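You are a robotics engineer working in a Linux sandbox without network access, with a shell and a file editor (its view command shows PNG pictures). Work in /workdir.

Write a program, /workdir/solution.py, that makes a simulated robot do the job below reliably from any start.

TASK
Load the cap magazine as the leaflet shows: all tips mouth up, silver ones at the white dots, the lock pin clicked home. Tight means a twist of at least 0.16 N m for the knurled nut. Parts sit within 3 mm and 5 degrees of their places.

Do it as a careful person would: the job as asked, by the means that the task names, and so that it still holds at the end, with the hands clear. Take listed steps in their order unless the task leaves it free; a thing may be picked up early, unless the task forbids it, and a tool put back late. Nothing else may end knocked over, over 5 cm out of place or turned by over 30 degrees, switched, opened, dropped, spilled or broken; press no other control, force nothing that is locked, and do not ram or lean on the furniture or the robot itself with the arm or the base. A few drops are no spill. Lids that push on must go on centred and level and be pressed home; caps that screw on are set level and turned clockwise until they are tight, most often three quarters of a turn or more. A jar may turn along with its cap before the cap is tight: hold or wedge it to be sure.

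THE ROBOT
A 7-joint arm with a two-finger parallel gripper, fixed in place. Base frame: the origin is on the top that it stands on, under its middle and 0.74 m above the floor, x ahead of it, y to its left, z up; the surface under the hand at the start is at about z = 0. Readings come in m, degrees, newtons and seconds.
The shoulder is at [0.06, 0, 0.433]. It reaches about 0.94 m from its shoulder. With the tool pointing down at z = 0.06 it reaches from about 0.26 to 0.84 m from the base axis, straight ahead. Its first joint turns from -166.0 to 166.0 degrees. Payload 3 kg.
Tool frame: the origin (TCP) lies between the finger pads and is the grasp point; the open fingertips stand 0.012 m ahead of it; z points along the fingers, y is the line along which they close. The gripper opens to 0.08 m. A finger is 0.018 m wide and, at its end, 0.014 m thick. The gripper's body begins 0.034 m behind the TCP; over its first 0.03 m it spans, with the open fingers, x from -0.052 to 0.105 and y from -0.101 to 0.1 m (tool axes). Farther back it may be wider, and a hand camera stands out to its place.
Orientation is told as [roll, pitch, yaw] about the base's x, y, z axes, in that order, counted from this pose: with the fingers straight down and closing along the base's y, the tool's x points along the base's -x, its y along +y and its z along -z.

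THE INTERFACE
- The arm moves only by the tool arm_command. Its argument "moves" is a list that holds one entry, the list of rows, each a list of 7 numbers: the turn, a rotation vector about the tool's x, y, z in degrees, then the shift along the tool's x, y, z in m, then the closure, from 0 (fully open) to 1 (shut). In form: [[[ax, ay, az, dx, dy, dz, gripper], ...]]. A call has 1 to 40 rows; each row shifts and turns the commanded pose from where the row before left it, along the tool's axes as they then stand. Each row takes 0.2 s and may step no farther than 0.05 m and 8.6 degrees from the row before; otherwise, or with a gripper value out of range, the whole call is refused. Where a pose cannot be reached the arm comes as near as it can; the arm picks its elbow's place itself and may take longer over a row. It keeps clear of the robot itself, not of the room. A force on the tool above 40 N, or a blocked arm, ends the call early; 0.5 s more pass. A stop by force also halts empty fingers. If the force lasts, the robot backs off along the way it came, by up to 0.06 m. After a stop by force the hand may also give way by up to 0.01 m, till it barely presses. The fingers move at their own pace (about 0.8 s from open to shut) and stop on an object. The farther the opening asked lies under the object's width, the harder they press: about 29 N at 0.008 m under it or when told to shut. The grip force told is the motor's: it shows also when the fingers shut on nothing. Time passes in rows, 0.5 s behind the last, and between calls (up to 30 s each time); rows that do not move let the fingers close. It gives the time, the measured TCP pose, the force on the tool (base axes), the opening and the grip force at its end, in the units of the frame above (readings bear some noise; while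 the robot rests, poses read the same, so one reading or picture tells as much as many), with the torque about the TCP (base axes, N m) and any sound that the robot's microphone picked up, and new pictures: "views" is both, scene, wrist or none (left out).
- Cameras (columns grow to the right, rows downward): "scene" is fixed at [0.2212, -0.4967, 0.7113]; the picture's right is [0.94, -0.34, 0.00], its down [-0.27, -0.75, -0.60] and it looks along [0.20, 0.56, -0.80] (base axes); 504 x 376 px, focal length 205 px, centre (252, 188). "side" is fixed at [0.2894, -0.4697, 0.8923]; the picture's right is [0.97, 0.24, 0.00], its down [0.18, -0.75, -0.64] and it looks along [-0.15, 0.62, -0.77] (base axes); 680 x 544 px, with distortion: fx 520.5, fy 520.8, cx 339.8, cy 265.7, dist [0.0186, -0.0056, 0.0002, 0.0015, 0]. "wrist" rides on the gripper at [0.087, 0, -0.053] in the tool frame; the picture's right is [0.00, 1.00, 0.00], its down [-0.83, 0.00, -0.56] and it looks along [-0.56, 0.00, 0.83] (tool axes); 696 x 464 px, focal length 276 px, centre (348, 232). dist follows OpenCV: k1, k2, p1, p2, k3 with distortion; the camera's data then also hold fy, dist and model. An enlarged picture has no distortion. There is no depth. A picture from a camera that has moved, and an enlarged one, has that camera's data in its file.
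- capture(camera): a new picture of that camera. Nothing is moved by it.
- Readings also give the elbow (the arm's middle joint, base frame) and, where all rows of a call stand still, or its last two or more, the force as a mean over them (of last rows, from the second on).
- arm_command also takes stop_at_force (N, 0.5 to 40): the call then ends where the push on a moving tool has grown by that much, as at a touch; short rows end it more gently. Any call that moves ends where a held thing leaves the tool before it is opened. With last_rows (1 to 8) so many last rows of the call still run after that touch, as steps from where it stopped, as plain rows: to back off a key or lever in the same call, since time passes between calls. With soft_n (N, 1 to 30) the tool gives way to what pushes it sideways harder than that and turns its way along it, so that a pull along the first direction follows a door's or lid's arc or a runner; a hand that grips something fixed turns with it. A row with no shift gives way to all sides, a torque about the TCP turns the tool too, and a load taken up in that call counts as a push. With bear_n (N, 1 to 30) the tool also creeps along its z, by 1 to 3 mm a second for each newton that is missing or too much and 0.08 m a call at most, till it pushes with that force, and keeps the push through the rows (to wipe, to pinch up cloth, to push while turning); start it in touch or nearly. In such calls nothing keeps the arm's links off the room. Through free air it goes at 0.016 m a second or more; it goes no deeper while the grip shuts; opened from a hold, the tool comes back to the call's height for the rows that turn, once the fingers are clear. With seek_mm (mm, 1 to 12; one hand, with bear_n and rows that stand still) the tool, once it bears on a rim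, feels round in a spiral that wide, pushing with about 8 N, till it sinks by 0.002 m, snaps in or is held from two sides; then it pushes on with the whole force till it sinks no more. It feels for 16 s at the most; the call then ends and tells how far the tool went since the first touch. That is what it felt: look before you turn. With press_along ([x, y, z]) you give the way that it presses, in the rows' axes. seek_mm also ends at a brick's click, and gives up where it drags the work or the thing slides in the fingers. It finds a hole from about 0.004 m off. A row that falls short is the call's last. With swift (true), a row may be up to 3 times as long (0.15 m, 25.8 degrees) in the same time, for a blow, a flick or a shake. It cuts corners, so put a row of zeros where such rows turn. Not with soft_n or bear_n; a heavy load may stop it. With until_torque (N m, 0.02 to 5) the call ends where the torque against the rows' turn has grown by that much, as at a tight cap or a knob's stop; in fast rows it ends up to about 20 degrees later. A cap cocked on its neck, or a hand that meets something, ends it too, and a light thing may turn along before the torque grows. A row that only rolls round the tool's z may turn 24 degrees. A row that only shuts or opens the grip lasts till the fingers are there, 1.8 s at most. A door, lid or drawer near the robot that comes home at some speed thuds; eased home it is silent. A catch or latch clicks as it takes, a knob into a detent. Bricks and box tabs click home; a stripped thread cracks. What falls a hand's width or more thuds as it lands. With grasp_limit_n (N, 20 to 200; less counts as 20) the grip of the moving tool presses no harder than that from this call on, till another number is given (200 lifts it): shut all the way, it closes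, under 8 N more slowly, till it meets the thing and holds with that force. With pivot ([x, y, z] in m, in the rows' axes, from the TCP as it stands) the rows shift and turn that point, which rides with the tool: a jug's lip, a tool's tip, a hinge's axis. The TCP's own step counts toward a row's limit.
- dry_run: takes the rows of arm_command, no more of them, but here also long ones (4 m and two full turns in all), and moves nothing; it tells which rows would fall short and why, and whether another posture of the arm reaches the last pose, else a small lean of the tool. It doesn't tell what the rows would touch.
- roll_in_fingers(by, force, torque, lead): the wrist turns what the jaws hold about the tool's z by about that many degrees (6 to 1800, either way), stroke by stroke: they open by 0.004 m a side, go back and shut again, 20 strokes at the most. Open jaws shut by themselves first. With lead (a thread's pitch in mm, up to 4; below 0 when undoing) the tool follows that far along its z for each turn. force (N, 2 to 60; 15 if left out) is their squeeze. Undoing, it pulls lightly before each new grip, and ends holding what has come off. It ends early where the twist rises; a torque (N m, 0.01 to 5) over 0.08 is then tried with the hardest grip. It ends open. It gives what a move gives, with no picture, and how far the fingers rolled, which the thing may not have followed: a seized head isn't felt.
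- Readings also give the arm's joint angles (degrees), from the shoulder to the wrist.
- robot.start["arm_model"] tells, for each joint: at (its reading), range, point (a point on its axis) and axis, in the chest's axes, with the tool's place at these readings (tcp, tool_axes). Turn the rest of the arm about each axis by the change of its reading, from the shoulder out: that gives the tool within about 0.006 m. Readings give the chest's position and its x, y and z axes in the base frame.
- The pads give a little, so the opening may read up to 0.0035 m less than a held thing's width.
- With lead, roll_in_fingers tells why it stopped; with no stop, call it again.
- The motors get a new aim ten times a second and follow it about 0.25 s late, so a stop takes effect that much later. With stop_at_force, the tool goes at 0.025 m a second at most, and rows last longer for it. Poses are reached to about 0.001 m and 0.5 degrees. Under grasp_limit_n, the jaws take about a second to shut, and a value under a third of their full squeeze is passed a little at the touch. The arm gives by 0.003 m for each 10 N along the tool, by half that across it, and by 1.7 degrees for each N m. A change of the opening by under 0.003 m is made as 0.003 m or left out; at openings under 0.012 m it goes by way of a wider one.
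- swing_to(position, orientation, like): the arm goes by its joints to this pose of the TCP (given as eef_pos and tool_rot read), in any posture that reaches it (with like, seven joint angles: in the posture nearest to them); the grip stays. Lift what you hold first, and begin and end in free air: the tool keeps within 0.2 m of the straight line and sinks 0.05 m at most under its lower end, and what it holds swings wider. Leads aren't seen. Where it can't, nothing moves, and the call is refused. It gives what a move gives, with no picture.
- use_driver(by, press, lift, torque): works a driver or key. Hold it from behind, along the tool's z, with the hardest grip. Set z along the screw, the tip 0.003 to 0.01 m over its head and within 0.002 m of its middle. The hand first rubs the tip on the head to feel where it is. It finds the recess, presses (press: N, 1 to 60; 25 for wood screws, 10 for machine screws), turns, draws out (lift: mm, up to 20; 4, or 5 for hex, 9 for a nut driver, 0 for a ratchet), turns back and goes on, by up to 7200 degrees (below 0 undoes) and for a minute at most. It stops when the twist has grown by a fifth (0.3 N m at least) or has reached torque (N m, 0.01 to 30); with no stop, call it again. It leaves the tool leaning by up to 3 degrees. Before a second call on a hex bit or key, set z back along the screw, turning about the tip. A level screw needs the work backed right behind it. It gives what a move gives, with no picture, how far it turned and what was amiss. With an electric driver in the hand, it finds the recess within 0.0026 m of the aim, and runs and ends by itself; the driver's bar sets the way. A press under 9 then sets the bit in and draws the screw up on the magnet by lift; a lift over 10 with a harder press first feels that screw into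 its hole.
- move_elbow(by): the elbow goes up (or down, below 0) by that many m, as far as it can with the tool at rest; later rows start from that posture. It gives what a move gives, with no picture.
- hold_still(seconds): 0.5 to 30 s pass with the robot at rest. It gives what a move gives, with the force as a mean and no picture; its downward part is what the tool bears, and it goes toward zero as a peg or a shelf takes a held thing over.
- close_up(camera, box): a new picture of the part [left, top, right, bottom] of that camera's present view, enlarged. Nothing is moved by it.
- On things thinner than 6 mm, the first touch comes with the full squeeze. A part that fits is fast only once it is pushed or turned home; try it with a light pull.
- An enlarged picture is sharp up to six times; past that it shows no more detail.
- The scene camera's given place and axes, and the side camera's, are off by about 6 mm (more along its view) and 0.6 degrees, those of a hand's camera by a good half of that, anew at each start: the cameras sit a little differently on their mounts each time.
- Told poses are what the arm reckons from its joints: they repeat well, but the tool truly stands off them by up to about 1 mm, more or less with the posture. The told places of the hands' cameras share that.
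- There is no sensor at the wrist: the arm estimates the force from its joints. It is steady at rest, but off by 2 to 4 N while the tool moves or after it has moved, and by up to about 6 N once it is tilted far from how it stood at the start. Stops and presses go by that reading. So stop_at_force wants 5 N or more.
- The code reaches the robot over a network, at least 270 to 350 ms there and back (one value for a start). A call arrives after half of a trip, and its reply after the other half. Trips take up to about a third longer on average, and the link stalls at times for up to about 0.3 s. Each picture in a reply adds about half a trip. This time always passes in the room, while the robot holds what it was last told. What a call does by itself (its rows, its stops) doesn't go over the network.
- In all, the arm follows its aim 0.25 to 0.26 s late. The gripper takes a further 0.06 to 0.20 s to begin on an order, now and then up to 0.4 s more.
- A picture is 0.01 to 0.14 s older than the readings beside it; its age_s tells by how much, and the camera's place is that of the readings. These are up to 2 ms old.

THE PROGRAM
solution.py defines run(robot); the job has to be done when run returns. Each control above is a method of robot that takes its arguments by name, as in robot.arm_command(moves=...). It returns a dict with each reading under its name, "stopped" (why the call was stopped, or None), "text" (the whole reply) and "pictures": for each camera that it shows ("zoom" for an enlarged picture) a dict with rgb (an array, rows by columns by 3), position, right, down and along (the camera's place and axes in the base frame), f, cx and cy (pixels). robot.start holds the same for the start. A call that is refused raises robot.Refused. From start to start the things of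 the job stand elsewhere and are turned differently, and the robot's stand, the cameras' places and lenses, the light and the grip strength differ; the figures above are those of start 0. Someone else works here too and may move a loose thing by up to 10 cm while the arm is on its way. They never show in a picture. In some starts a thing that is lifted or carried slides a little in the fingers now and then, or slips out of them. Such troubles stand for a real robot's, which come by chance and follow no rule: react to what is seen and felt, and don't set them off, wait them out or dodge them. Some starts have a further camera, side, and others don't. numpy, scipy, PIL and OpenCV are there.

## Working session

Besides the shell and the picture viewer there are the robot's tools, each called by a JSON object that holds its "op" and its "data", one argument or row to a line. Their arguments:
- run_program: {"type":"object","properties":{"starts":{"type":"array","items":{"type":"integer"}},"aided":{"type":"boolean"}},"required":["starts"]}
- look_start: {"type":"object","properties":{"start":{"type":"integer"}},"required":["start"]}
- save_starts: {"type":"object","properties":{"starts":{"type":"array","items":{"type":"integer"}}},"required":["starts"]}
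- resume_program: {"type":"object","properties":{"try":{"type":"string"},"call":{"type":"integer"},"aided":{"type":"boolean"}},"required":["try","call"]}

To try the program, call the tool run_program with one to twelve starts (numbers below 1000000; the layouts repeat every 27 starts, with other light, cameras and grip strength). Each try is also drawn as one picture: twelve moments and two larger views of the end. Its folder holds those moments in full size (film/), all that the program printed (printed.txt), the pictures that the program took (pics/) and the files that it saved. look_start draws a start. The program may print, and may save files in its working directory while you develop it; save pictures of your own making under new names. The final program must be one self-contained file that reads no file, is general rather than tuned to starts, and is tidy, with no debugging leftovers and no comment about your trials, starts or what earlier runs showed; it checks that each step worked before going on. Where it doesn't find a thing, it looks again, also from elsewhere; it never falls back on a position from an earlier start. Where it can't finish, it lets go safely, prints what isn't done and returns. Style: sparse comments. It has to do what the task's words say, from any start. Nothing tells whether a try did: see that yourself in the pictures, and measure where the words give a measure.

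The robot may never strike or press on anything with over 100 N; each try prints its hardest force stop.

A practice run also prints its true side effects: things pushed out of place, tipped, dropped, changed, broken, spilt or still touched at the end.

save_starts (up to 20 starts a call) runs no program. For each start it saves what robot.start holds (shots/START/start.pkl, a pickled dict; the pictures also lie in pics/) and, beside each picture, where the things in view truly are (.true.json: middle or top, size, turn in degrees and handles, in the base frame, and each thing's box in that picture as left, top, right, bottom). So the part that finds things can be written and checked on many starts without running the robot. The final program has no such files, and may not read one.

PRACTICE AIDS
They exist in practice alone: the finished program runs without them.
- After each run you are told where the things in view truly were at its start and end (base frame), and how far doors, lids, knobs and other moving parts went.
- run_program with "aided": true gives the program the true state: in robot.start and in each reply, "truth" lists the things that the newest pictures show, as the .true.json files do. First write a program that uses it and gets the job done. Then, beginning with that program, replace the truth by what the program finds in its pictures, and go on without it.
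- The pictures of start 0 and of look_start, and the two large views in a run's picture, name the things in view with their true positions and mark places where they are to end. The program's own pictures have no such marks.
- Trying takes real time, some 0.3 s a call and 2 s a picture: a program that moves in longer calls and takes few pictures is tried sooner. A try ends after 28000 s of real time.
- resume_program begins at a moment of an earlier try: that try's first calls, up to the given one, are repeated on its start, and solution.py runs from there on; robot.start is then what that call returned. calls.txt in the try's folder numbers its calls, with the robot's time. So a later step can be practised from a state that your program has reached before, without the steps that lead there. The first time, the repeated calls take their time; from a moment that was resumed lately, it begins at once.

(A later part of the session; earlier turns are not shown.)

```bash
cd /workdir && cat src/h_plan.py
```

```text
# ---------------------------------------------------------------- choosing poses

WAYS_OUT = [0.035 * UP, 0.02 * UP] + [0.06 * h + z * UP for z in (0.035, 0.005) for h in heading(np.arange(0, 360, 45))]


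class Approach:
    """A working pose of the tool; it is reached from posture by way of hover and above."""

    def __init__(self, p, R, above, hover, posture, cost):
        self.p, self.R, self.above, self.hover, self.posture, self.cost = p, R, above, hover, posture, cost


def approaches(solids, near, p, R, costs, gap, rise=0.0, load=None, margin=0.004):
    """The tool poses at which hand and arm keep clear, best first. load: the points of what is held there."""
    fingers = finger_points(gap)
    heights = np.linspace(0, rise, 4 if rise else 1)
    finger_room = np.min([clearance(place_points(fingers, p + h * UP, R), solids, beneath=False) for h in heights], 0)
    hand_room = np.min([clearance(place_points(HAND, p + h * UP, R), solids) for h in heights]
                       + [clearance(place_points(CAMERA_BODY, p, R), STAND) - 0.009], 0)
    costs = costs + 5000 * np.maximum(0.007 - finger_room, 0) + 1500 * np.maximum(0.018 - hand_room, 0)
    queue = [(costs[i], i, None) for i in np.nonzero((finger_room > 0.3 * margin) & (hand_room > margin))[0]]
    heapq.heapify(queue)
    while queue:
        cost, i, approach = heapq.heappop(queue)
        if approach:
            yield approach
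            continue
        q, effort = best_posture(p[i], R[i], solids, near)
        if q is None:
            continue
        above, way, posture = p[i] + rise * UP, 0 * UP, q
        if rise:
            way, posture = way_out(solids, q, above, R[i], np.vstack([fingers, HAND]), None if load is None else load + rise * UP)
        if posture is not None:
            cost += effort + 200 * length(way[:2])
            heapq.heappush(queue, (cost, i, Approach(p[i], R[i], above, above + way, posture, cost)))


def way_out(solids, q, p, R, points, load):
    points = place_points(points, p, R)
    if load is not None:
        points = np.vstack([points, load])
    at_first = clearance(points[None], solids)[0]
    ends = np.array(WAYS_OUT)[:, None]
    room = np.min([clearance(points + share * ends, solids) + 0.008 * (1 - share) for share in (0.25, 0.5, 0.75, 1)], 0)
    ease = np.minimum(np.minimum(room, 0.012), clearance(points + ends, STAND) / 3)
    for k in np.argsort(-ease, kind='stable')[:4]:
        if room[k] > max(min(at_first - 0.001, 0.008), 0.002):
            posture = best_posture(p + WAYS_OUT[k], R, solids, q, 0.6)[0]
            if posture is not None and abs(posture - q).max() < 45:
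                return WAYS_OUT[k], posture
    return 0 * UP, None


def viewpoints(target, distance, yaw):
    """Tool poses that see the target in the middle of the part of the picture that the fingers leave free."""
    leans = [0 * UP] + [np.radians(a) * h for a in (12, 24, 36) for h in heading(np.arange(0, 360, 45))]
    options = [(spin(lean), offset) for lean in leans for offset in range(-180, 180, 20)]
    R = np.array([L @ attitude(yaw + offset, 22) for L, offset in options])
    p = np.array([target + distance * L[:, 2] for L, _ in options]) - R @ CAMERA_AT
    return p, R, np.array([angle_between(L[:, 2], UP) + 0.4 * abs(offset) for L, offset in options])


# Heights along a thing's axis: where the pads go when it stands and when it lies, and the top that lies under them.
GRIPS = {WHEEL: (0.02, 0, 0.0132), COVER: (0.012, 0, 0.004), NUT: (0.0142, 0, 0), SILVER: (0.0235, 0.019, 0),
         COPPER: (0.0235, 0.019, 0), PIN: (0.0125, 0.0125, 0)}
WIDTHS = {WHEEL: 0.03, COVER: 0.03, NUT: 0.03, SILVER: 0.016, COPPER: 0.016, PIN: 0.016}


def finger_depth(R):
    """How far the fingers reach below the tool's origin."""
    return -(R[..., 2, :] @ finger_points(0.016).T).min(-1)


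def by_its_ends(held):
    return abs(held.R[1, 2]) > 0.7


def grip_width(held):
    return np.ptp(held.kind.corners[:, 2]) if by_its_ends(held) else WIDTHS[held.kind]


def gripped(thing, p, R):
    """The thing in the tool's axes, once the pads have drawn it to the middle and turned it square."""
    held = thing.seen_from(p, R)
    axis = held.R[:, 2]
    level = held.kind.corners[:, 2]
    pivot = held.p + axis * ((level.min() + level.max()) / 2 if by_its_ends(held) else (PAD - held.p) @ axis)
    squared = swivel(axis, axis * ([0, 1, 0] if by_its_ends(held) else [1, 0, 1]))
    axes = squared @ held.R
    if not held.kind.period:
        x = UP if by_its_ends(held) else np.cross([0, 1, 0], axes[:, 2])
        axes = np.stack([x, np.cross(axes[:, 2], x), axes[:, 2]], 1)
    return Thing(held.kind, pivot * [1, 0, 1] + squared @ (held.p - pivot), axes)


def serves(held):
    """The nut has to be held level, and the pin so that the camera sees its shaft."""
    if held.kind is NUT:
        return angle_between(held.R[:, 2], -UP) < 8
    return not by_its_ends(held) and (held.kind is not PIN or end_on(held) < 0.6)


def combinations(*choices):
    return np.reshape(np.meshgrid(*choices), (len(choices), -1))


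class Planner:
    def __init__(self, arm, room):
        self.arm, self.room, self.refused = arm, room, []

    def dislike(self, p, R):
        return sum((length(p - at) < 0.03) * (30 * (off < 18) + 1000 * (off < 3))
                   for at, axes in self.refused for off in [rotation_between(R, axes)])

    def grips(self, thing):
        """The ways to grip a thing, best first."""
        kind, axis = thing.kind, thing.R[:, 2]
        standing, lying, deck = GRIPS[kind]
        floor = self.room.floor(thing.middle, thing.middle[2] + 0.004, thing)
        load = np.vstack([s.corners for s in thing.solids])

        def options(level, yaw, tilt, aside, costs, width):
            R = attitude(yaw, tilt)
            p = thing.p + level * axis - R @ PAD + np.reshape(aside, (-1, 1)) * heading(yaw)
            p[:, 2] = np.maximum(p[:, 2], floor + 0.0015 + finger_depth(R))
            return approaches(self.room.solids(thing), self.arm.q, p, R, costs + self.dislike(p, R), width + 0.014, 0.03, load)

        if abs(axis[2]) > 0.5:
            yaw, tilt, higher = combinations(np.arange(0, 360, 10), (0, 12, -12, 24, -24, -29, 35, -33, 42, 47, 51, 55), (0, 1))
            floor = max(floor, thing.p[2] + deck * (axis[2] > 0))
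            level = (standing if axis[2] > 0 else 0.004) + np.sign(axis[2]) * higher * 0.0001 * abs(tilt)
            return options(level[:, None], yaw, tilt, 0, 1.2 * abs(tilt) + 10 * (tilt != 0) + 15 * higher, WIDTHS[kind])
        side, skew, tilt, aside = combinations((0, 180), (0, 7, -7, 14, -14, 24, -24), (0, 15, -15, 28, -28, 36, 41, 46, 51),
                                               (0, 0.005, -0.005))
        costs = 1.5 * np.minimum(abs(tilt), 2 * abs(tilt - 46)) + 3 * abs(skew) + 6000 * abs(aside)
        ends = kind.corners[:, 2].min(), kind.corners[:, 2].max()
        return heapq.merge(options(lying, bearing(axis) + side + skew, tilt, aside, costs, WIDTHS[kind]),
                           options(np.mean(ends), bearing(axis) + side + skew + 90, tilt, aside, costs + 90, np.ptp(ends)),
                           key=lambda grip: grip.cost)

    def tool_for(self, held, goal, spins):
        """The tool poses that put a held thing at its goal, and by how much the fingers keep it above that."""
        R = goal.R @ turn(2, spins) @ held.R.T
        p = goal.p - R @ held.p
        short = 0 * spins
        if held.kind.shape is TIP or goal.p[2] < WHEEL_SEAT - 0.001:
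            floor = self.room.floor(goal.middle, goal.middle[2] + 0.004)
            short = np.maximum(floor + (0.003 if floor else 0.0012) + finger_depth(R) - p[:, 2], 0)
        return p + short[:, None] * UP, R, short

    def puts(self, held, goal, near):
        """The ways to bring a held thing to its goal, best first."""
        p, R, short = self.tool_for(held, goal, np.zeros(1) if held.kind.period else np.arange(0, 360, 10))
        on_shaft = apart(goal.p, self.room.drum.p) < 0.01
        rise = STUD_TOP + 0.008 - goal.p[2] if on_shaft else 0.036
        load = np.vstack([s.corners for s in goal.solids])
        ok = short < short.min() + 0.002
        return approaches(self.room.solids(), near, p[ok], R[ok], self.dislike(p[ok], R[ok]) + 2000 * short[ok],
                          grip_width(held) + 0.008, rise, load)

    def transfer(self, thing, goal):
        """The best grip with which a thing can be brought to its goal in one go: (cost, grip)."""
        best, known = (np.inf, None), {}
        for grip in itertools.islice(self.grips(thing), 150):
            if grip.cost > best[0] - 8:
                break
            held = gripped(thing, grip.p, grip.R)
            key = tuple(held.R.round(2).ravel())
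            if key not in known:
                known[key] = next(self.puts(held, goal, grip.posture), None) if serves(held) else None
            if known[key]:
                best = min(best, (grip.cost + known[key].cost + 60 * max(end_on(held) - 0.6, 0), grip), key=lambda b: b[0])
        return best

    def free_spots(self, kind):
        """Free places on the table within easy reach, the nearest first."""
        spots = grid(at_height(self.room.drum.p, 0), 0.5, 0.025)
        inside = np.array([cv2.pointPolygonTest(self.room.table, (x, y), True) for x, y, _ in spots.tolist()])
        spots = spots[(inside > 0.1) & (abs(apart(spots, SHOULDER) - 0.5) < 0.2)]
        solids = [s for s in self.room.solids() if s is not TABLE]
        room = np.min([clearance((spots + z * UP)[:, None], solids, cap=0.2) for z in (0.003, 0.08)], 0) - kind.extent
        cost = apart(spots, self.arm.p) + abs(apart(spots, SHOULDER) - 0.47) + 8 * np.maximum(0.1 - room, 0)
        chosen = []
        for k in np.argsort(cost):
            if room[k] > 0.02 and all(apart(spots[k], c) > 0.08 for c in chosen):
                chosen.append(spots[k])
        return chosen[:8]
```

```bash
cd /workdir && cat src/i_job.py
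```

```text
# ---------------------------------------------------------------- the job

STATIONS = [(-0.33, -0.06), (0, -0.06), (0.3, -0.06), (0.3, -0.25), (0, -0.27), (-0.33, -0.25), (-0.3, 0.15), (0.3, 0.15),
            (0, 0.1), (-0.55, -0.05), (0.55, -0.05)]


class Job:
    def __init__(self, robot):
        self.arm, self.room = Arm(robot), Room()
        self.sight, self.planner = Sight(self.arm, self.room), Planner(self.arm, self.room)
        self.rng = np.random.default_rng(0)
        self.held = None

    def travel(self, posture, *more):
        points = [HAND, finger_points(self.arm.gap)] + [s.corners for s in (self.held.solids if self.held else ())]
        for q in route(self.arm.q, posture, np.vstack(points), self.room.solids() + list(more), self.rng):
            if not self.arm.swing(q):
                raise (OutOfReach if 'out of reach' in (self.arm.stopped or 'out of reach') else Trouble)('the arm was stopped on its way')

    def stand_at(self, p, R, costs, *more):
        for spot in approaches(self.room.solids() + list(more), self.arm.q, p, R, costs, self.arm.gap, margin=0.02):
            self.travel(spot.posture, *more)
            return self.arm.rest()
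        raise Trouble('no place to look from')

    def look_round(self):
        """Finds the drum, the wall and the leaflet."""
        arm, room, sight = self.arm, self.room, self.sight
        arm.closure = 1.0
        arm.move(at_height(arm.p, max(arm.p[2], 0.42)), step=0.04)
        unseen = slab(2, 2, 0, 0.3)
        for direction, radius in ((20, 0.3), (-30, 0.3), (65, 0.3), (0, 0.36), (-75, 0.3), (110, 0.3)):
            R = attitude(direction, 15)
            eye = at_height(SHOULDER, 0.6) + radius * heading(direction)
            self.travel(best_posture(eye - R @ CAMERA_AT, R, room.solids() + [unseen], arm.q)[0], unseen)
            arm.rest()
            picture = sight.picture()
            room.drum = sight.find_drum(picture)
            if room.drum:
                break
        else:
            raise Trouble('the drum was not found')
        room.fixed.append(room.drum)
        wall = sight.find_wall(picture)
        self.stand_at(*viewpoints(room.drum.p + 0.08 * room.drum.R[:, 1], 0.58, room.drum.yaw + 90), unseen, wall)
        picture, first = sight.picture(), picture
        room.furniture.append(sight.find_wall(picture))
        room.table = cv2.convexHull(picture.ground(picture.table.astype(float), 0.0)[:, :2].astype(np.float32))
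        score, leaflet = max(sight.find_leaflet(first), sight.find_leaflet(picture), key=lambda f: f[0])
        if score > 0.25:
            room.fixed.append(leaflet)

    def calibrate(self):
        """Finds how the camera sits on the hand, and the drum's exact place, from views all round it."""
        arm, drum = self.arm, self.room.drum
        views = [(self.sight.picture(drum.middle, 0.11), arm.p, arm.R)]
        offsets = np.arange(-40, 41, 10)
        outward = bearing(drum.p - SHOULDER)
        for yaw, height, tilt in ((0, 0.2, 15), (0, 0.125, 0), (80, 0.125, 0), (-140, 0.125, 0), (-70, 0.125, 0), (-70, 0.2, 15)):
            try:
                self.stand_at(np.tile(at_height(drum.p, height), (len(offsets), 1)), attitude(outward + yaw + offsets, tilt), abs(offsets) / 2)
            except Trouble:
                continue
            views.append((self.sight.picture(drum.middle, 0.11), arm.p, arm.R))
        if self.sight.calibrate(views) < 4:
            raise Trouble('the drum could not be measured')

    def survey(self):
        """Finds the loose things anew."""
        room, drum = self.room, self.room.drum
        for k, place in enumerate(STATIONS):
            target = drum.p + drum.R[:, :2] @ place
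            if apart(target, SHOULDER) < 0.9:
                self.stand_at(*viewpoints(target, 0.47, drum.yaw + 90))
                self.sight.scan()
            if k >= 2 and not room.missing():
                break

    def inspect(self):
        """Finds what sits in the magazine."""
        room, sight = self.room, self.sight
        self.stand_at(*viewpoints(room.drum.middle, 0.22, room.drum.yaw + 90))
        wheel = room.seated(WHEEL)
        if wheel and not room.seated(COVER):
            sight.drift(wheel)
            room.fixed = [t for t in room.fixed if t.kind.shape is not TIP]
        for goal in self.to_do():
            if goal.kind.shape is not TIP and goal.kind is not self.to_do()[0].kind:
                break
            seen = sight.seated(goal)
            if seen:
                (room.fixed if seen.kind is goal.kind else room.loose).append(seen)

    def take_stock(self):
        if self.holding():
            self.set_down()
        self.arm.set_gap(0)
        self.room.loose = []
        self.inspect()
        self.survey()

    # ------------------------------------------------------------ handling

    def come_above(self, approach, landmark=None):
        """Gives how far the landmark appears from its place on arrival."""
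        arm = self.arm
        way = [(p, approach.R) for p in (approach.hover, approach.above, approach.p)]
        try:
            self.travel(approach.posture)
            if not arm.reaches(way):
                raise OutOfReach('the arm does not reach that pose')
        except OutOfReach:
            self.planner.refused.append((approach.p, approach.R))
            raise
        drift = 0 * UP
        if landmark:
            arm.rest()
            drift = self.sight.drift(landmark)
        if not arm.follow(way[:2], stop_at_force=10) and not arm.feel(approach.above, 10):
            arm.move(approach.hover)
            raise Trouble('the hand met something')
        return drift

    def leave(self, approach):
        self.arm.follow([(at_height(self.arm.aim, approach.above[2]), self.arm.axes), (approach.hover, self.arm.axes)])

    def close_on(self, thing, grip):
        """From above a thing, looks at it once more and shuts the fingers on it."""
        arm, width = self.arm, grip_width(gripped(thing, grip.p, grip.R))
        seen = self.sight.confirm(thing)
        if not seen:
            raise Trouble(f'the {thing.kind.name} is no longer where it was')
        twist = seen.R @ thing.R.T if thing.kind.period or abs(thing.R[2, 2]) < 0.5 else np.eye(3)
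        p, R = seen.p + twist @ (grip.p - thing.p), twist @ grip.R
        thing.p, thing.R = seen.p, seen.R
        if length(p - grip.p) > 0.004 or rotation_between(R, grip.R) > 5:
            raise Again(f'the {thing.kind.name} has shifted')
        arm.set_gap(width + 0.014)
        arm.move(at_height(p, p[2] + 0.024), R)
        if not arm.feel(p) and arm.p[2] > p[2] + 0.003:
            self.planner.refused.append((grip.p, grip.R))
            raise Trouble(f'the fingers met something beside the {thing.kind.name}')
        arm.set_gap(0)
        arm.rest()
        if not width - 0.004 < arm.gap < width + 0.002:
            arm.set_gap(width + 0.014)
            self.planner.refused.append((grip.p, grip.R))
            raise Trouble(f'the {thing.kind.name} was not gripped well')

    def take(self, thing, grip):
        arm = self.arm
        arm.set_gap(grip_width(gripped(thing, grip.p, grip.R)) + 0.014)
        self.come_above(grip)
        try:
            self.close_on(thing, grip)
            self.room.loose.remove(thing)
            self.held = gripped(thing, arm.p, arm.R)
        finally:
            self.leave(grip)
        self.check_hold()

    def holding(self):
        self.arm.rest()
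        if self.held and self.arm.gap < 0.4 * grip_width(self.held):
            self.held = None
        return self.held is not None

    def check_hold(self):
        kind = self.held.kind
        if not self.holding():
            raise Trouble(f'the {kind.name} slipped out of the fingers')
        self.held = self.sight.hold(self.held) or self.held

    def let_go(self, approach):
        self.arm.set_gap(self.arm.gap + 0.009)
        self.held = None
        self.arm.move(at_height(self.arm.aim, approach.above[2]))

    def line_up(self, goal, approach, height):
        """Brings what is held over its goal, the way it sits in the fingers now; gives the tool's place at the goal."""
        self.check_hold()
        p, R, _ = self.planner.tool_for(self.held, goal, np.zeros(1) if goal.kind.period else np.arange(0, 360, 0.5))
        k = rotation_between(R, approach.R).argmin()
        if rotation_between(R[k], approach.R) > 8 or length(p[k] - approach.p) > 0.01:
            raise Again(f'the {goal.kind.name} has slid in the fingers')
        self.arm.settle(p[k] + height * UP, R[k])
        return self.arm.aim - height * UP

    def set_down(self, goal=None):
        """Puts what is held on a free part of the table, if possible so that it can be brought to the goal from there."""
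        self.check_hold()
        held, planner = self.held, self.planner
        rests = held.kind.rests[:1 if held.kind is PIN else 2]
        options = (Thing(held.kind, spot + height * UP, turn(2, yaw) @ axes)
                   for spot in planner.free_spots(held.kind) for axes, height in rests
                   for yaw in (range(0, 360, 20) if held.kind.period or axes is LYING else (0,)))
        best = (np.inf, None, None)
        for tried, thing in enumerate(options):
            put = next(planner.puts(held, thing, self.arm.q), None)
            if put and put.cost < best[0]:
                onward = min(planner.transfer(thing, goal)[0], 400) if goal else 0
                best = min(best, (put.cost + onward, thing, put), key=lambda b: b[0])
            if best[0] < 70 + 3 * tried:
                break
        _, thing, put = best
        if not put:
            raise Trouble(f'no place to put the {held.kind.name} down')
        self.come_above(put)
        try:
            self.arm.feel(self.line_up(thing, put, 0.02))
            self.let_go(put)
            self.room.loose.append(thing)
        finally:
            self.leave(put)

    def fetch(self, goal):
        """Takes a thing of the goal's kind and gives the approach to the goal."""
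        planner = self.planner
        if not self.held:
            graspable = [(next(planner.grips(t), None), t) for t in self.room.all(goal.kind)]
            graspable = sorted((g for g in graspable if g[0]), key=lambda g: g[0].cost + 100 * (g[1].R[2, 2] < 0.5))
            if not graspable:
                raise Trouble(f'no {goal.kind.name} can be taken')
            grip, thing = graspable[0]
            self.take(thing, planner.transfer(thing, goal)[1] or grip)
        put = next(planner.puts(self.held, goal, self.arm.q), None) if serves(self.held) else None
        if not put:
            self.set_down(goal)
            raise Again(f'the {goal.kind.name} needs another grip')
        return put

    def sink(self, p, force, width, slack):
        """Lowers what is held to p, feeling round for the way in if it catches; True if it got within slack of p."""
        arm = self.arm
        arm.feel(p)
        if arm.p[2] > p[2] + slack and self.holding():
            arm.seek(force, width)
            arm.feel(at_height(arm.aim, p[2]))
        if not self.holding():
            raise Trouble('a part slipped out of the fingers')
        return arm.p[2] < p[2] + slack and apart(arm.p, p) < 0.006

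    # ------------------------------------------------------------ the steps

    def seat(self, goal, put):
        """The wheel or the cover onto the shaft, or a tip into its pocket."""
        p = self.line_up(goal, put, put.above[2] - put.p[2] - 0.004)
        if not self.sink(p, 10, 4, 0.003):
            raise Again(f'the {goal.kind.name} does not go in')
        self.let_go(put)

    def straighten_wheel(self):
        """Turns the wheel back to the middle of its play."""
        arm, wheel = self.arm, self.room.seated(WHEEL)
        for _ in range(3):
            grip = next(self.planner.grips(wheel), None) if abs(wrap(self.room.drum.yaw - wheel.yaw)) > 2.5 else None
            if not grip:
                return
            arm.set_gap(WIDTHS[WHEEL] + 0.014)
            self.come_above(grip)
            try:
                self.close_on(wheel, grip)
                back = self.room.drum.R @ wheel.R.T
                arm.move(wheel.p + back @ (arm.aim - wheel.p), back @ arm.axes)
                self.let_go(grip)
                self.sight.drift(wheel)
            finally:
                self.leave(grip)

    def screw_on(self, goal, put):
        arm = self.arm
        p = self.line_up(goal, put, put.above[2] - put.p[2] - 0.004)
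        if not self.sink(p + 0.006 * UP, 8, 3, 0.004):
            raise Again('the nut does not go onto the stud')
        centre = arm.p + arm.R @ self.held.middle
        arm.set_gap(WIDTHS[NUT] + 0.008)
        self.held = None
        arm.settle(at_height((centre + goal.p) / 2, centre[2] + 0.0068), swivel(arm.R[:, 2], -UP) @ arm.R)
        for _ in range(7):
            arm.roll(1800, 0.35)
            if arm.stopped:
                break
        tight = 'torque asked' in arm.text
        self.let_go(put)
        if not tight:
            raise Trouble('the nut does not get tight')

    def push_pin(self, goal, put):
        arm, cover = self.arm, self.room.seated(COVER)
        p = self.line_up(goal, put, 0.026)
        astray = POST_AT * (cover.R - self.room.drum.R)[:, 0]
        if length(astray) > 0.001:
            arm.move(arm.aim + astray)
            if arm.feel(p + astray + 0.0165 * UP):
                arm.move(p + 0.0165 * UP, step=0.002)
        if not self.sink(p + 0.008 * UP, 12, 3, 0.003):
            raise Again('the pin does not go into the post')
        for force in (20, 28):
            arm.move(at_height(arm.aim, p[2] - 0.006), step=0.002, stop_at_force=force)
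            if 'snap' in arm.text or 'click' in arm.text:
                break
        else:
            if arm.move(at_height(arm.aim, p[2] + 0.01), step=0.002, stop_at_force=14):
                raise Again('the pin has not clicked home')
        arm.move(at_height(arm.aim, arm.p[2] + 0.001))
        self.let_go(put)

    def install(self, goal):
        room, kind = self.room, goal.kind
        if kind is COVER and not self.held:
            self.inspect()
            if self.to_do()[0].kind is not COVER:
                raise Trouble('a pocket is not filled as it should be')
            self.straighten_wheel()
        put = self.fetch(goal)
        drift = self.come_above(put, room.seated(COVER) or room.seated(WHEEL) or room.drum)
        goal = self.to_do()[0]
        try:
            {NUT: self.screw_on, PIN: self.push_pin}.get(kind, self.seat)(goal.moved(drift, UPRIGHT), put)
            seen = self.sight.seated(goal.moved(drift, UPRIGHT))
        finally:
            self.leave(put)
        if not seen or seen.kind is not kind:
            raise Trouble(f'the {kind.name} is not seen in its place')
        room.fixed.append(Thing(kind, goal.p, seen.R))

    def goals(self):
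        drum = self.room.drum
        wheel, cover, nut, pin = (Thing(kind, np.array(p), UPRIGHT).moved(drum.p, drum.R) for kind, p in (
            (WHEEL, (0, 0, WHEEL_SEAT)), (COVER, (0, 0, COVER_SEAT)), (NUT, (0, 0, NUT_SEAT)), (PIN, (POST_AT, 0, PIN_SEAT))))
        pockets = [(SILVER, a) for a in DOTTED] + [(COPPER, a) for a in POCKETS if a not in DOTTED]
        turned = (self.room.seated(WHEEL) or wheel).R
        tips = [Thing(kind, wheel.p + POCKET_RING * turned @ heading(a), UPRIGHT) for kind, a in pockets]
        return [wheel, *tips, cover, nut, pin]

    def to_do(self):
        return [g for g in self.goals() if not any(t.kind is g.kind and length(t.p - g.p) < 0.012 for t in self.room.fixed)]

    def work(self):
        self.look_round()
        self.calibrate()
        self.survey()
        setbacks, lost = 0, False
        while self.to_do():
            try:
                if lost:
                    self.take_stock()
                    lost = False
                else:
                    self.install(self.to_do()[0])
                    setbacks = 0
            except Trouble as trouble:
                setbacks += 1
                if setbacks > 9:
                    raise
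                lost = lost or setbacks % 4 == 0 or not isinstance(trouble, Again)


def run(robot):
    job = Job(robot)
    try:
        job.work()
    except Trouble as trouble:
        print('Stopped:', trouble)
    job.arm.move(job.arm.aim + 0.08 * UP)
```

```bash
cd /workdir && cat dev/hook.py dev/sum.py dev/chk.py dev/plan.py dev/lib.py dev/f.sh tmp/v1.py; df -h . | tail -1; du -sh runs
```

```text
import pickle, time
np.set_printoptions(precision=4, suppress=True, linewidth=170)
LOG = open('log.txt', 'w'); T0 = time.time(); TRUTH = {}; SAVE = [True]; DRY = ['']
def log(*a): print(*a, file=LOG, flush=True)
def mm(p): return str((np.array(p) * 1000).round(1).tolist())
_take = Arm.take
def take(self, reply):
    _take(self, reply); self.n = getattr(self, 'n', -1) + 1; self.t = reply['time_s']; self.F = reply['wrist_force']
    if 'truth' in reply: self.truth = reply['truth']
    extra = [l for l in self.text.split('\n') if l.split(':')[0] not in ('time_s','eef_pos','tool_rot','wrist_force','mean force','wrist_torque','finger_gap','grasp_force','joint angles','elbow','chest position','chest axes','stops so far','truth',"joints allow a turn about the tool's z of") and 'picture' not in l and l.strip()]
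    if extra: log(f'  [{self.n}] t{self.t}', mm(self.p), 'F', self.F, 'gap', round(self.gap * 1000, 1), ' | '.join(extra).replace("the commanded pose now lies on the row's line, as far along as the tool got", '').replace('the force on the tool changed by as much as was asked', 'FORCE')[:400])
Arm.take = take
_reaches = Arm.reaches
def reaches(self, way):
    r = _reaches(self, way); self.n += 1
    if not r: log('  dry run refuses', DRY[0][-200:])
    return r
Arm.reaches = reaches
_picture = Sight.picture
def picture(self, p=None, radius=None):
    pic = _picture(self, p, radius); self.arm.n += 1; pic.n = self.arm.n; pic.truth = TRUTH.get('last')
    if SAVE[0]:
        ok, png = cv2.imencode('.jpg', pic.rgb[..., ::-1], [cv2.IMWRITE_JPEG_QUALITY, 97, cv2.IMWRITE_JPEG_SAMPLING_FACTOR, cv2.IMWRITE_JPEG_SAMPLING_FACTOR_444])
        with open('shots.pkl', 'ab') as f:
            pickle.dump(dict(n=pic.n, jpg=png, f=pic.f, cx=pic.middle[0], cy=pic.middle[1], position=pic.told_at, right=pic.told_axes[:, 0], down=pic.told_axes[:, 1], along=pic.told_axes[:, 2],
                             arm_p=self.arm.p, arm_R=self.arm.R, gap=pic.gap, camera=dict(self.camera.__dict__), truth=pic.truth, at=p, radius=radius), f)
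    return pic
Sight.picture = picture
def nearest(pic, thing):
    if not pic.truth: return ''
    t = min(pic.truth, key=lambda t: apart(np.array(t['centre']), thing.middle))
    return f"| {t['name']} d{apart(np.array(t['centre']), thing.middle) * 1000:.1f} yaw{t['yaw']} tilt{t['tilt']} z{t['foot_top_z'][0]}"
_fit = Sight.fit
def fit(self, pic, kind, around, reach, rest, *a, **k):
    q, t = _fit(self, pic, kind, around, reach, rest, *a, **k)
    log(f'  fit[{pic.n}] {kind.name} {"up" if rest[0] is UPRIGHT else "lying" if rest[0] is LYING else "inv"} q{q:.2f}', mm(t.p), f'yaw{t.yaw if rest[0] is UPRIGHT else bearing(t.R[:, 2]):.1f} tint', self.tint(pic, t).round(2), nearest(pic, t))
    return q, t
Sight.fit = fit
def traced(cls, name, show=lambda r: ''):
    f = getattr(cls, name)
    def g(self, *a, **k):
        arm = self.arm if hasattr(self, 'arm') else self
        log(f'{name}[{arm.n}] t{arm.t} real{time.time() - T0:.0f}', *[x.kind.name + mm(x.p) if isinstance(x, Thing) else x.name if isinstance(x, Kind) else mm(x) if isinstance(x, np.ndarray) and x.shape == (3,) else round(x, 4) if isinstance(x, float) else '' for x in a])
        try: r = f(self, *a, **k)
        except Trouble as e: log(f'  TROUBLE in {name}[{arm.n}]: {e}'); raise
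        s = show(r)
        if s: log('  ->', s)
        return r
    setattr(cls, name, g)
traced(Sight, 'identify', lambda t: t.kind.name if t else 'nothing')
traced(Sight, 'find_leaflet', lambda r: f'{r[0]:.2f} {mm(r[1].p + r[1].R[:, 1] * 0.0965)} {r[1].yaw:.1f}')
traced(Sight, 'find_wall', lambda s: f'{s.corners[0]} {bearing(s.normals[0]):.1f} {-s.offsets[2]:.3f}')
traced(Sight, 'calibrate', lambda r: f'views {r}')
for n in ('scan',): traced(Sight, n)
for n in ('look_round', 'calibrate', 'install', 'take', 'set_down', 'let_go', 'inspect', 'straighten_wheel'): traced(Job, n)
traced(Job, 'sink', lambda r: str(r))
traced(Sight, 'seated', lambda t: mm(t.p) + f' yaw{t.yaw:.1f}' if t else 'NOT SEEN')
traced(Sight, 'drift', lambda d: mm(d) + f' q{QUAL[-1]:.2f}')
_survey = Job.survey
def survey(job):
    first = not hasattr(job, 'surveyed'); job.surveyed = 1; log(f'survey[{job.arm.n}] real{time.time() - T0:.0f}'); _survey(job)
    log('  missing', [k.name for k in job.room.missing()], 'loose', len(job.room.loose), 'offset', (job.sight.camera.offset * [1000, 1000, 1000, 57.3, 57.3, 57.3]).round(2), 'at', mm(job.sight.camera.at))
    if first and len(job.room.fixed) < 3: pickle.dump(dict(wall=job.room.furniture[-1].__dict__, table=job.room.table, things=[(t.kind.name, t.p, t.R) for t in job.room.fixed + job.room.loose], mount=job.sight.camera.offset), open('room.pkl', 'wb'))
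Job.survey = survey
_hold = Sight.hold
def hold(self, held):
    seen = _hold(self, held)
    log(f'  hold[{self.arm.n}] {held.kind.name}', 'NOT MADE OUT' if not seen else f'moved {mm(seen.middle - held.middle)} turned {np.degrees(Rotation.from_matrix(seen.R @ held.R.T).as_rotvec()).round(1)} now {mm(seen.middle)} q{QUAL[-2]:.2f}/{QUAL[-1]:.2f}', 'gap', round(self.arm.gap * 1000, 1))
    return seen
Sight.hold = hold
QUAL = []; _quality = quality_of
def quality_of(*a): QUAL.append(_quality(*a)); return QUAL[-1]
_come = Job.come_above
def come_above(job, a, *m):
    log(f'  come[{job.arm.n}] to', mm(a.p), f'yaw{bearing(a.R[:, 1]) - 90:.0f} tilt{np.degrees(np.arcsin(a.R[2, 0])):.0f} cost{a.cost:.0f} way', mm(a.hover - a.above), 'q', a.posture.round())
    try: return _come(job, a, *m)
    finally:
        if abs(job.arm.q - a.posture).max() > 15: log('  posture is', job.arm.q)
Job.come_above = come_above
_swing = Arm.swing
def swing(arm, q, splits=2):
    if splits < 2: log('  swing split', splits)
    return _swing(arm, q, splits)
Arm.swing = swing

class Spy:
    def __init__(self, robot): self.r = robot
    def __getattr__(self, name):
        f = getattr(self.r, name)
        if name not in ('capture', 'close_up', 'swing_to', 'dry_run'): return f
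        def g(**k):
            try: reply = f(**k)
            except self.r.Refused as e: log('  REFUSED', name, str(e)[:150]); raise
            TRUTH['last'] = reply.get('truth'); DRY[0] = reply['text'] if name == 'dry_run' else ''; return reply
        return g
_init = Arm.__init__
Arm.__init__ = lambda self, robot: _init(self, Spy(robot))

_run = run
def run(robot):
    try: _run(robot)
    finally: log('END real', round(time.time() - T0))
# short digest of runs: python3 dev/sum.py 027 [more]
import sys,glob,re
for d in sorted(sum([glob.glob(f'/workdir/runs/{a}*') for a in sys.argv[1:]],[]),key=lambda d:(d.split('_')[0],int(d.split('start')[1]))):
    try: L=open(d+'/log.txt').read().split('\n')
    except FileNotFoundError: print(d,'no log'); continue
    k=int(d.split('start')[1]); print('==',d.split('/')[-1],'layout',k%27,L[-2] if len(L)>1 else '')
    cur='';last=''
    for l in L:
        if l.startswith('install'): cur=re.sub(r' t[\d.]+ real\d+','',l)[7:].split('[')[0:2]; cur=cur[1].replace(']','')
        show=False
        if 'TROUBLE' in l:
            m=l.split(': ',1)[1]; show=m!=last; last=m
        elif l.startswith(('take','come','  come','survey')): last=''
        if 'NOT MADE' in l or 'REFUSED' in l and 0 or 'dry run' in l or 'posture is' in l or l.startswith('set_down') or ('missing [' in l and 'missing []' not in l): show=True
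        if l.startswith('  [') and ('heard' in l and 'snap' not in l or 'stopped' in l and not any(w in l for w in ('FORCE','torque asked','it sank','snapped'))): show=True
        if l.startswith('  hold') and 'moved' in l:
            v=[float(x) for x in re.findall(r'-?\d+\.?\d*',l.split('moved')[1].split('now')[0])]
            show=max(map(abs,v[:3]))>1.6 or max(map(abs,v[3:6]))>3
        if l.startswith('  [') and 'first touch' in l: l=l.split('F [')[0]+'seek '+l.split('first touch:')[1][:32]; show=True
        if show: print('  ',cur,'|',l.strip()[:170])
# compares the surveyed rooms with the layouts: python3 dev/chk.py RUNPREFIX
exec(open('/workdir/dev/lib.py').read())
NAMES={'wheel':'pocket wheel','cover':'drum cover','nut':'knurled nut','pin':'lock pin','long block':'copper tip block','square block':'coated tip block'}
KIND={k.name:k for k in (DRUM,LEAFLET,CLUTTER,LONG_BLOCK,SQUARE_BLOCK,PIN_BLOCK,*WANTED)}
def room_of(d):
    r=pickle.load(open(d+'/room.pkl','rb')); room=Room(); w=Solid.__new__(Solid); w.__dict__=r['wall']; room.furniture.append(w)
    for n,p,R in r['things']:
        t=Thing(KIND[n],p,R); (room.fixed if n in('drum','leaflet') else room.loose).append(t)
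    room.drum=room.fixed[0]; return room,r
if __name__=='__main__' and len(sys.argv)>1:
  for d in sorted(sum([glob.glob(f'/workdir/runs/{a}*') for a in sys.argv[1:]],[])):
    k=int(d.split('start')[1])
    try: room,r=room_of(d)
    except FileNotFoundError: print(k,'no room'); continue
    out=[];errs=[];left=list(room.loose+room.fixed[1:])
    for T in LAY[k%27]:
        c=[t for t in left if NAMES.get(t.kind.name,t.kind.name)==T['name']]
        cen=lambda t: t.p+t.R@{'cover':[.0138,0,0],'pin':[0,0,0],'leaflet':[0,.0965,0]}.get(t.kind.name,[0,0,.0114])
        t=min(c,key=lambda t:apart(cen(t),T['centre']),default=None)
        if t is None or apart(cen(t),T['centre'])>.015: out.append(f"MISS {T['name']}{T['centre']}"); continue
        left.remove(t); e=apart(cen(t),T['centre'])*1000
        if t.kind is not LEAFLET: errs.append(e)
        y=wrap(t.yaw-T['yaw'],t.kind.period) if t.kind.period else 0
        if e>(2.5 if t.kind is not LEAFLET else 5) or abs(y)>1.5 or abs(angle_between(t.R[:,2],UP)-T['tilt'])>20: out.append(f"{t.kind.name} e{e:.1f} y{y:.1f} tilt{angle_between(t.R[:,2],UP):.0f}")
    w=room.furniture[-1]
    print(k,'mount',(r['mount']*[1000,1000,1000,57.3,57.3,57.3]).round(1).tolist(),'drum',room.drum.p[:2].round(3),round(room.drum.yaw,1),'wall',round(wrap(bearing(w.normals[0])-room.drum.yaw-90),1),round(w.distance(room.drum.p[None]+UP)[0],3),f'err {np.mean(errs):.1f}/{max(errs):.1f}',out,'extra',[(t.kind.name,t.p[:2].round(3).tolist()) for t in left if 'block' not in t.kind.name],'blocks',len(room.all(LONG_BLOCK,SQUARE_BLOCK,PIN_BLOCK)))
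# offline planning check on surveyed rooms: python3 dev/plan.py RUNPREFIX...
import sys; args=sys.argv[1:]; sys.argv=sys.argv[:1]
exec(open('/workdir/dev/chk.py').read())
def job_of(d):
    room,r=room_of(d); room.table=r['table']; job=Job.__new__(Job); job.room=room
    class A: q=np.array([20,10,0,130,0,40,0.]); p=room.drum.p+0.15*UP
    job.arm=A; job.planner=Planner(A,room); return job
def desc(a): return f'yaw{bearing(a.R[:, 1]) - 90:.0f} tilt{np.degrees(np.arcsin(a.R[2, 0])):.0f} c{a.cost:.0f}' if a else None
if __name__=='__main__':
  for d in sorted(sum([glob.glob(f'/workdir/runs/{a}*') for a in args],[])):
    job=job_of(d); room=job.room; pl=job.planner; out=[]
    for g in job.goals():
        t0=time.time()
        gs=sorted([x for x in [(next(pl.grips(t),None),t) for t in room.all(g.kind)] if x[0]],key=lambda x:x[0].cost+100*(x[1].R[2,2]<.5))
        if not gs: out.append(f'NO GRIP {g.kind.name}'); continue
        c,grip=pl.transfer(gs[0][1],g); t=gs[0][1]
        put=next(pl.puts(gripped(t,grip.p,grip.R),g,grip.posture),None) if grip else None
        if c>70 or g.kind is PIN: out.append(f'{g.kind.name}{t.p[:2].round(2).tolist()} {c:.0f} {desc(grip or gs[0][0])} -> {desc(put)} {time.time()-t0:.0f}s')
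        room.loose.remove(t); room.fixed.append(g)
    print(d.split('/')[-1],*out,sep='\n   ')
import glob, pickle, sys, time
sys.path.insert(0, '/workdir/tmp'); from mont import mont
for _f in sorted(glob.glob('/workdir/src/*.py')): exec(compile(open(_f).read(), _f, 'exec'))
np.set_printoptions(precision=4, suppress=True, linewidth=170)
def bgr(p): return p.rgb[..., ::-1].copy()
def dots(im, uv, col=(0, 255, 0), r=1.2):
    for u, v in uv.reshape(-1, 2):
        if abs(u) < 5e3 and abs(v) < 5e3: cv2.circle(im, (int((u - .5) * 16), int((v - .5) * 16)), int(r * 16), col, -1, cv2.LINE_AA, 4)
    return im
def pic_of(d, camera=None):
    if 'jpg' in d: d = dict(d, rgb=cv2.imdecode(d['jpg'], 1)[..., ::-1].copy())
    if camera is None:
        camera = Camera(d)
        if 'camera' in d: camera.__dict__.update(d['camera'])
        elif 'mount' in d: camera.offset = d['mount']
    p = Picture(d, camera, d['gap']); p.truth = d.get('truth'); p.n = d.get('n'); p.at = d.get('at'); return p
def folder(r): return sorted(glob.glob(f'/workdir/runs/{r}*'))[-1]
def shots(r):
    out = {}
    with open(folder(r) + '/shots.pkl', 'rb') as f:
        while True:
            try: d = pickle.load(f); out[d['n']] = d
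            except EOFError: return out
def load(f, mount): return pic_of(pickle.load(open(f, 'rb')), mount)
def show(pic, shape, p, R, im=None, col=(0, 255, 0)):
    P, _ = shape.edges(p, R, pic.eye); return dots(bgr(pic) if im is None else im, pic.project(p + P @ R.T), col)
def ortho(pic, p, R, half, res, ticks=0.01):
    g = np.arange(-half, half, res) + res / 2; X, Y = np.meshgrid(g, -g)
    im = pic.sample(bgr(pic), pic.project(p + np.stack([X, Y, 0 * X], -1) @ R.T))
    for t in np.arange(-(half // ticks), half // ticks + 1) * ticks:
        for s in np.arange(-(half // ticks), half // ticks + 1) * ticks: dots(im, np.array([t + half, s + half]) / res, (0, 255, 255) if t == 0 or s == 0 else (0, 255, 0), .9)
    return im
LAY = pickle.load(open('/workdir/dev/layouts.pkl', 'rb'))
class FakeArm:
    class robot: start = dict(pictures=dict(wrist=dict(f=275.9, rgb=np.zeros((464, 696, 3)))))
def offline(): return Sight(FakeArm(), Room())
f () 
{ 
    awk -v a="$2" -v b="$3" '{ if (match($0,/\[[0-9]+\]/)) n=substr($0,RSTART+1,RLENGTH-2)+0; if (n>=a && n<=b) print }' runs/$1/log.txt | cut -c1-200
}
exec(open('/workdir/dev/lib.py').read())
S=shots(sys.argv[1]); ns=[int(x) for x in sys.argv[2:]]
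ims=[]
for n in ns:
    p=pic_of(S[n]); im=bgr(p); cv2.putText(im,str(n),(5,25),0,0.9,(0,255,255),2); ims.append(cv2.resize(im,(522,348),interpolation=cv2.INTER_AREA))
    for t in (p.truth or []):
        if t['name']=='lock pin': print(n,t['centre'],t['yaw'],t['tilt'],t['foot_top_z'])
while len(ims)%min(3,len(ims)): ims.append(0*ims[0])
c=min(3,len(ims))
cv2.imwrite('/workdir/tmp/o.png',np.vstack([np.hstack(ims[i:i+c]) for i in range(0,len(ims),c)]))
/dev/vda        252G  2.9G   79G   4% /
1.4G	runs
```

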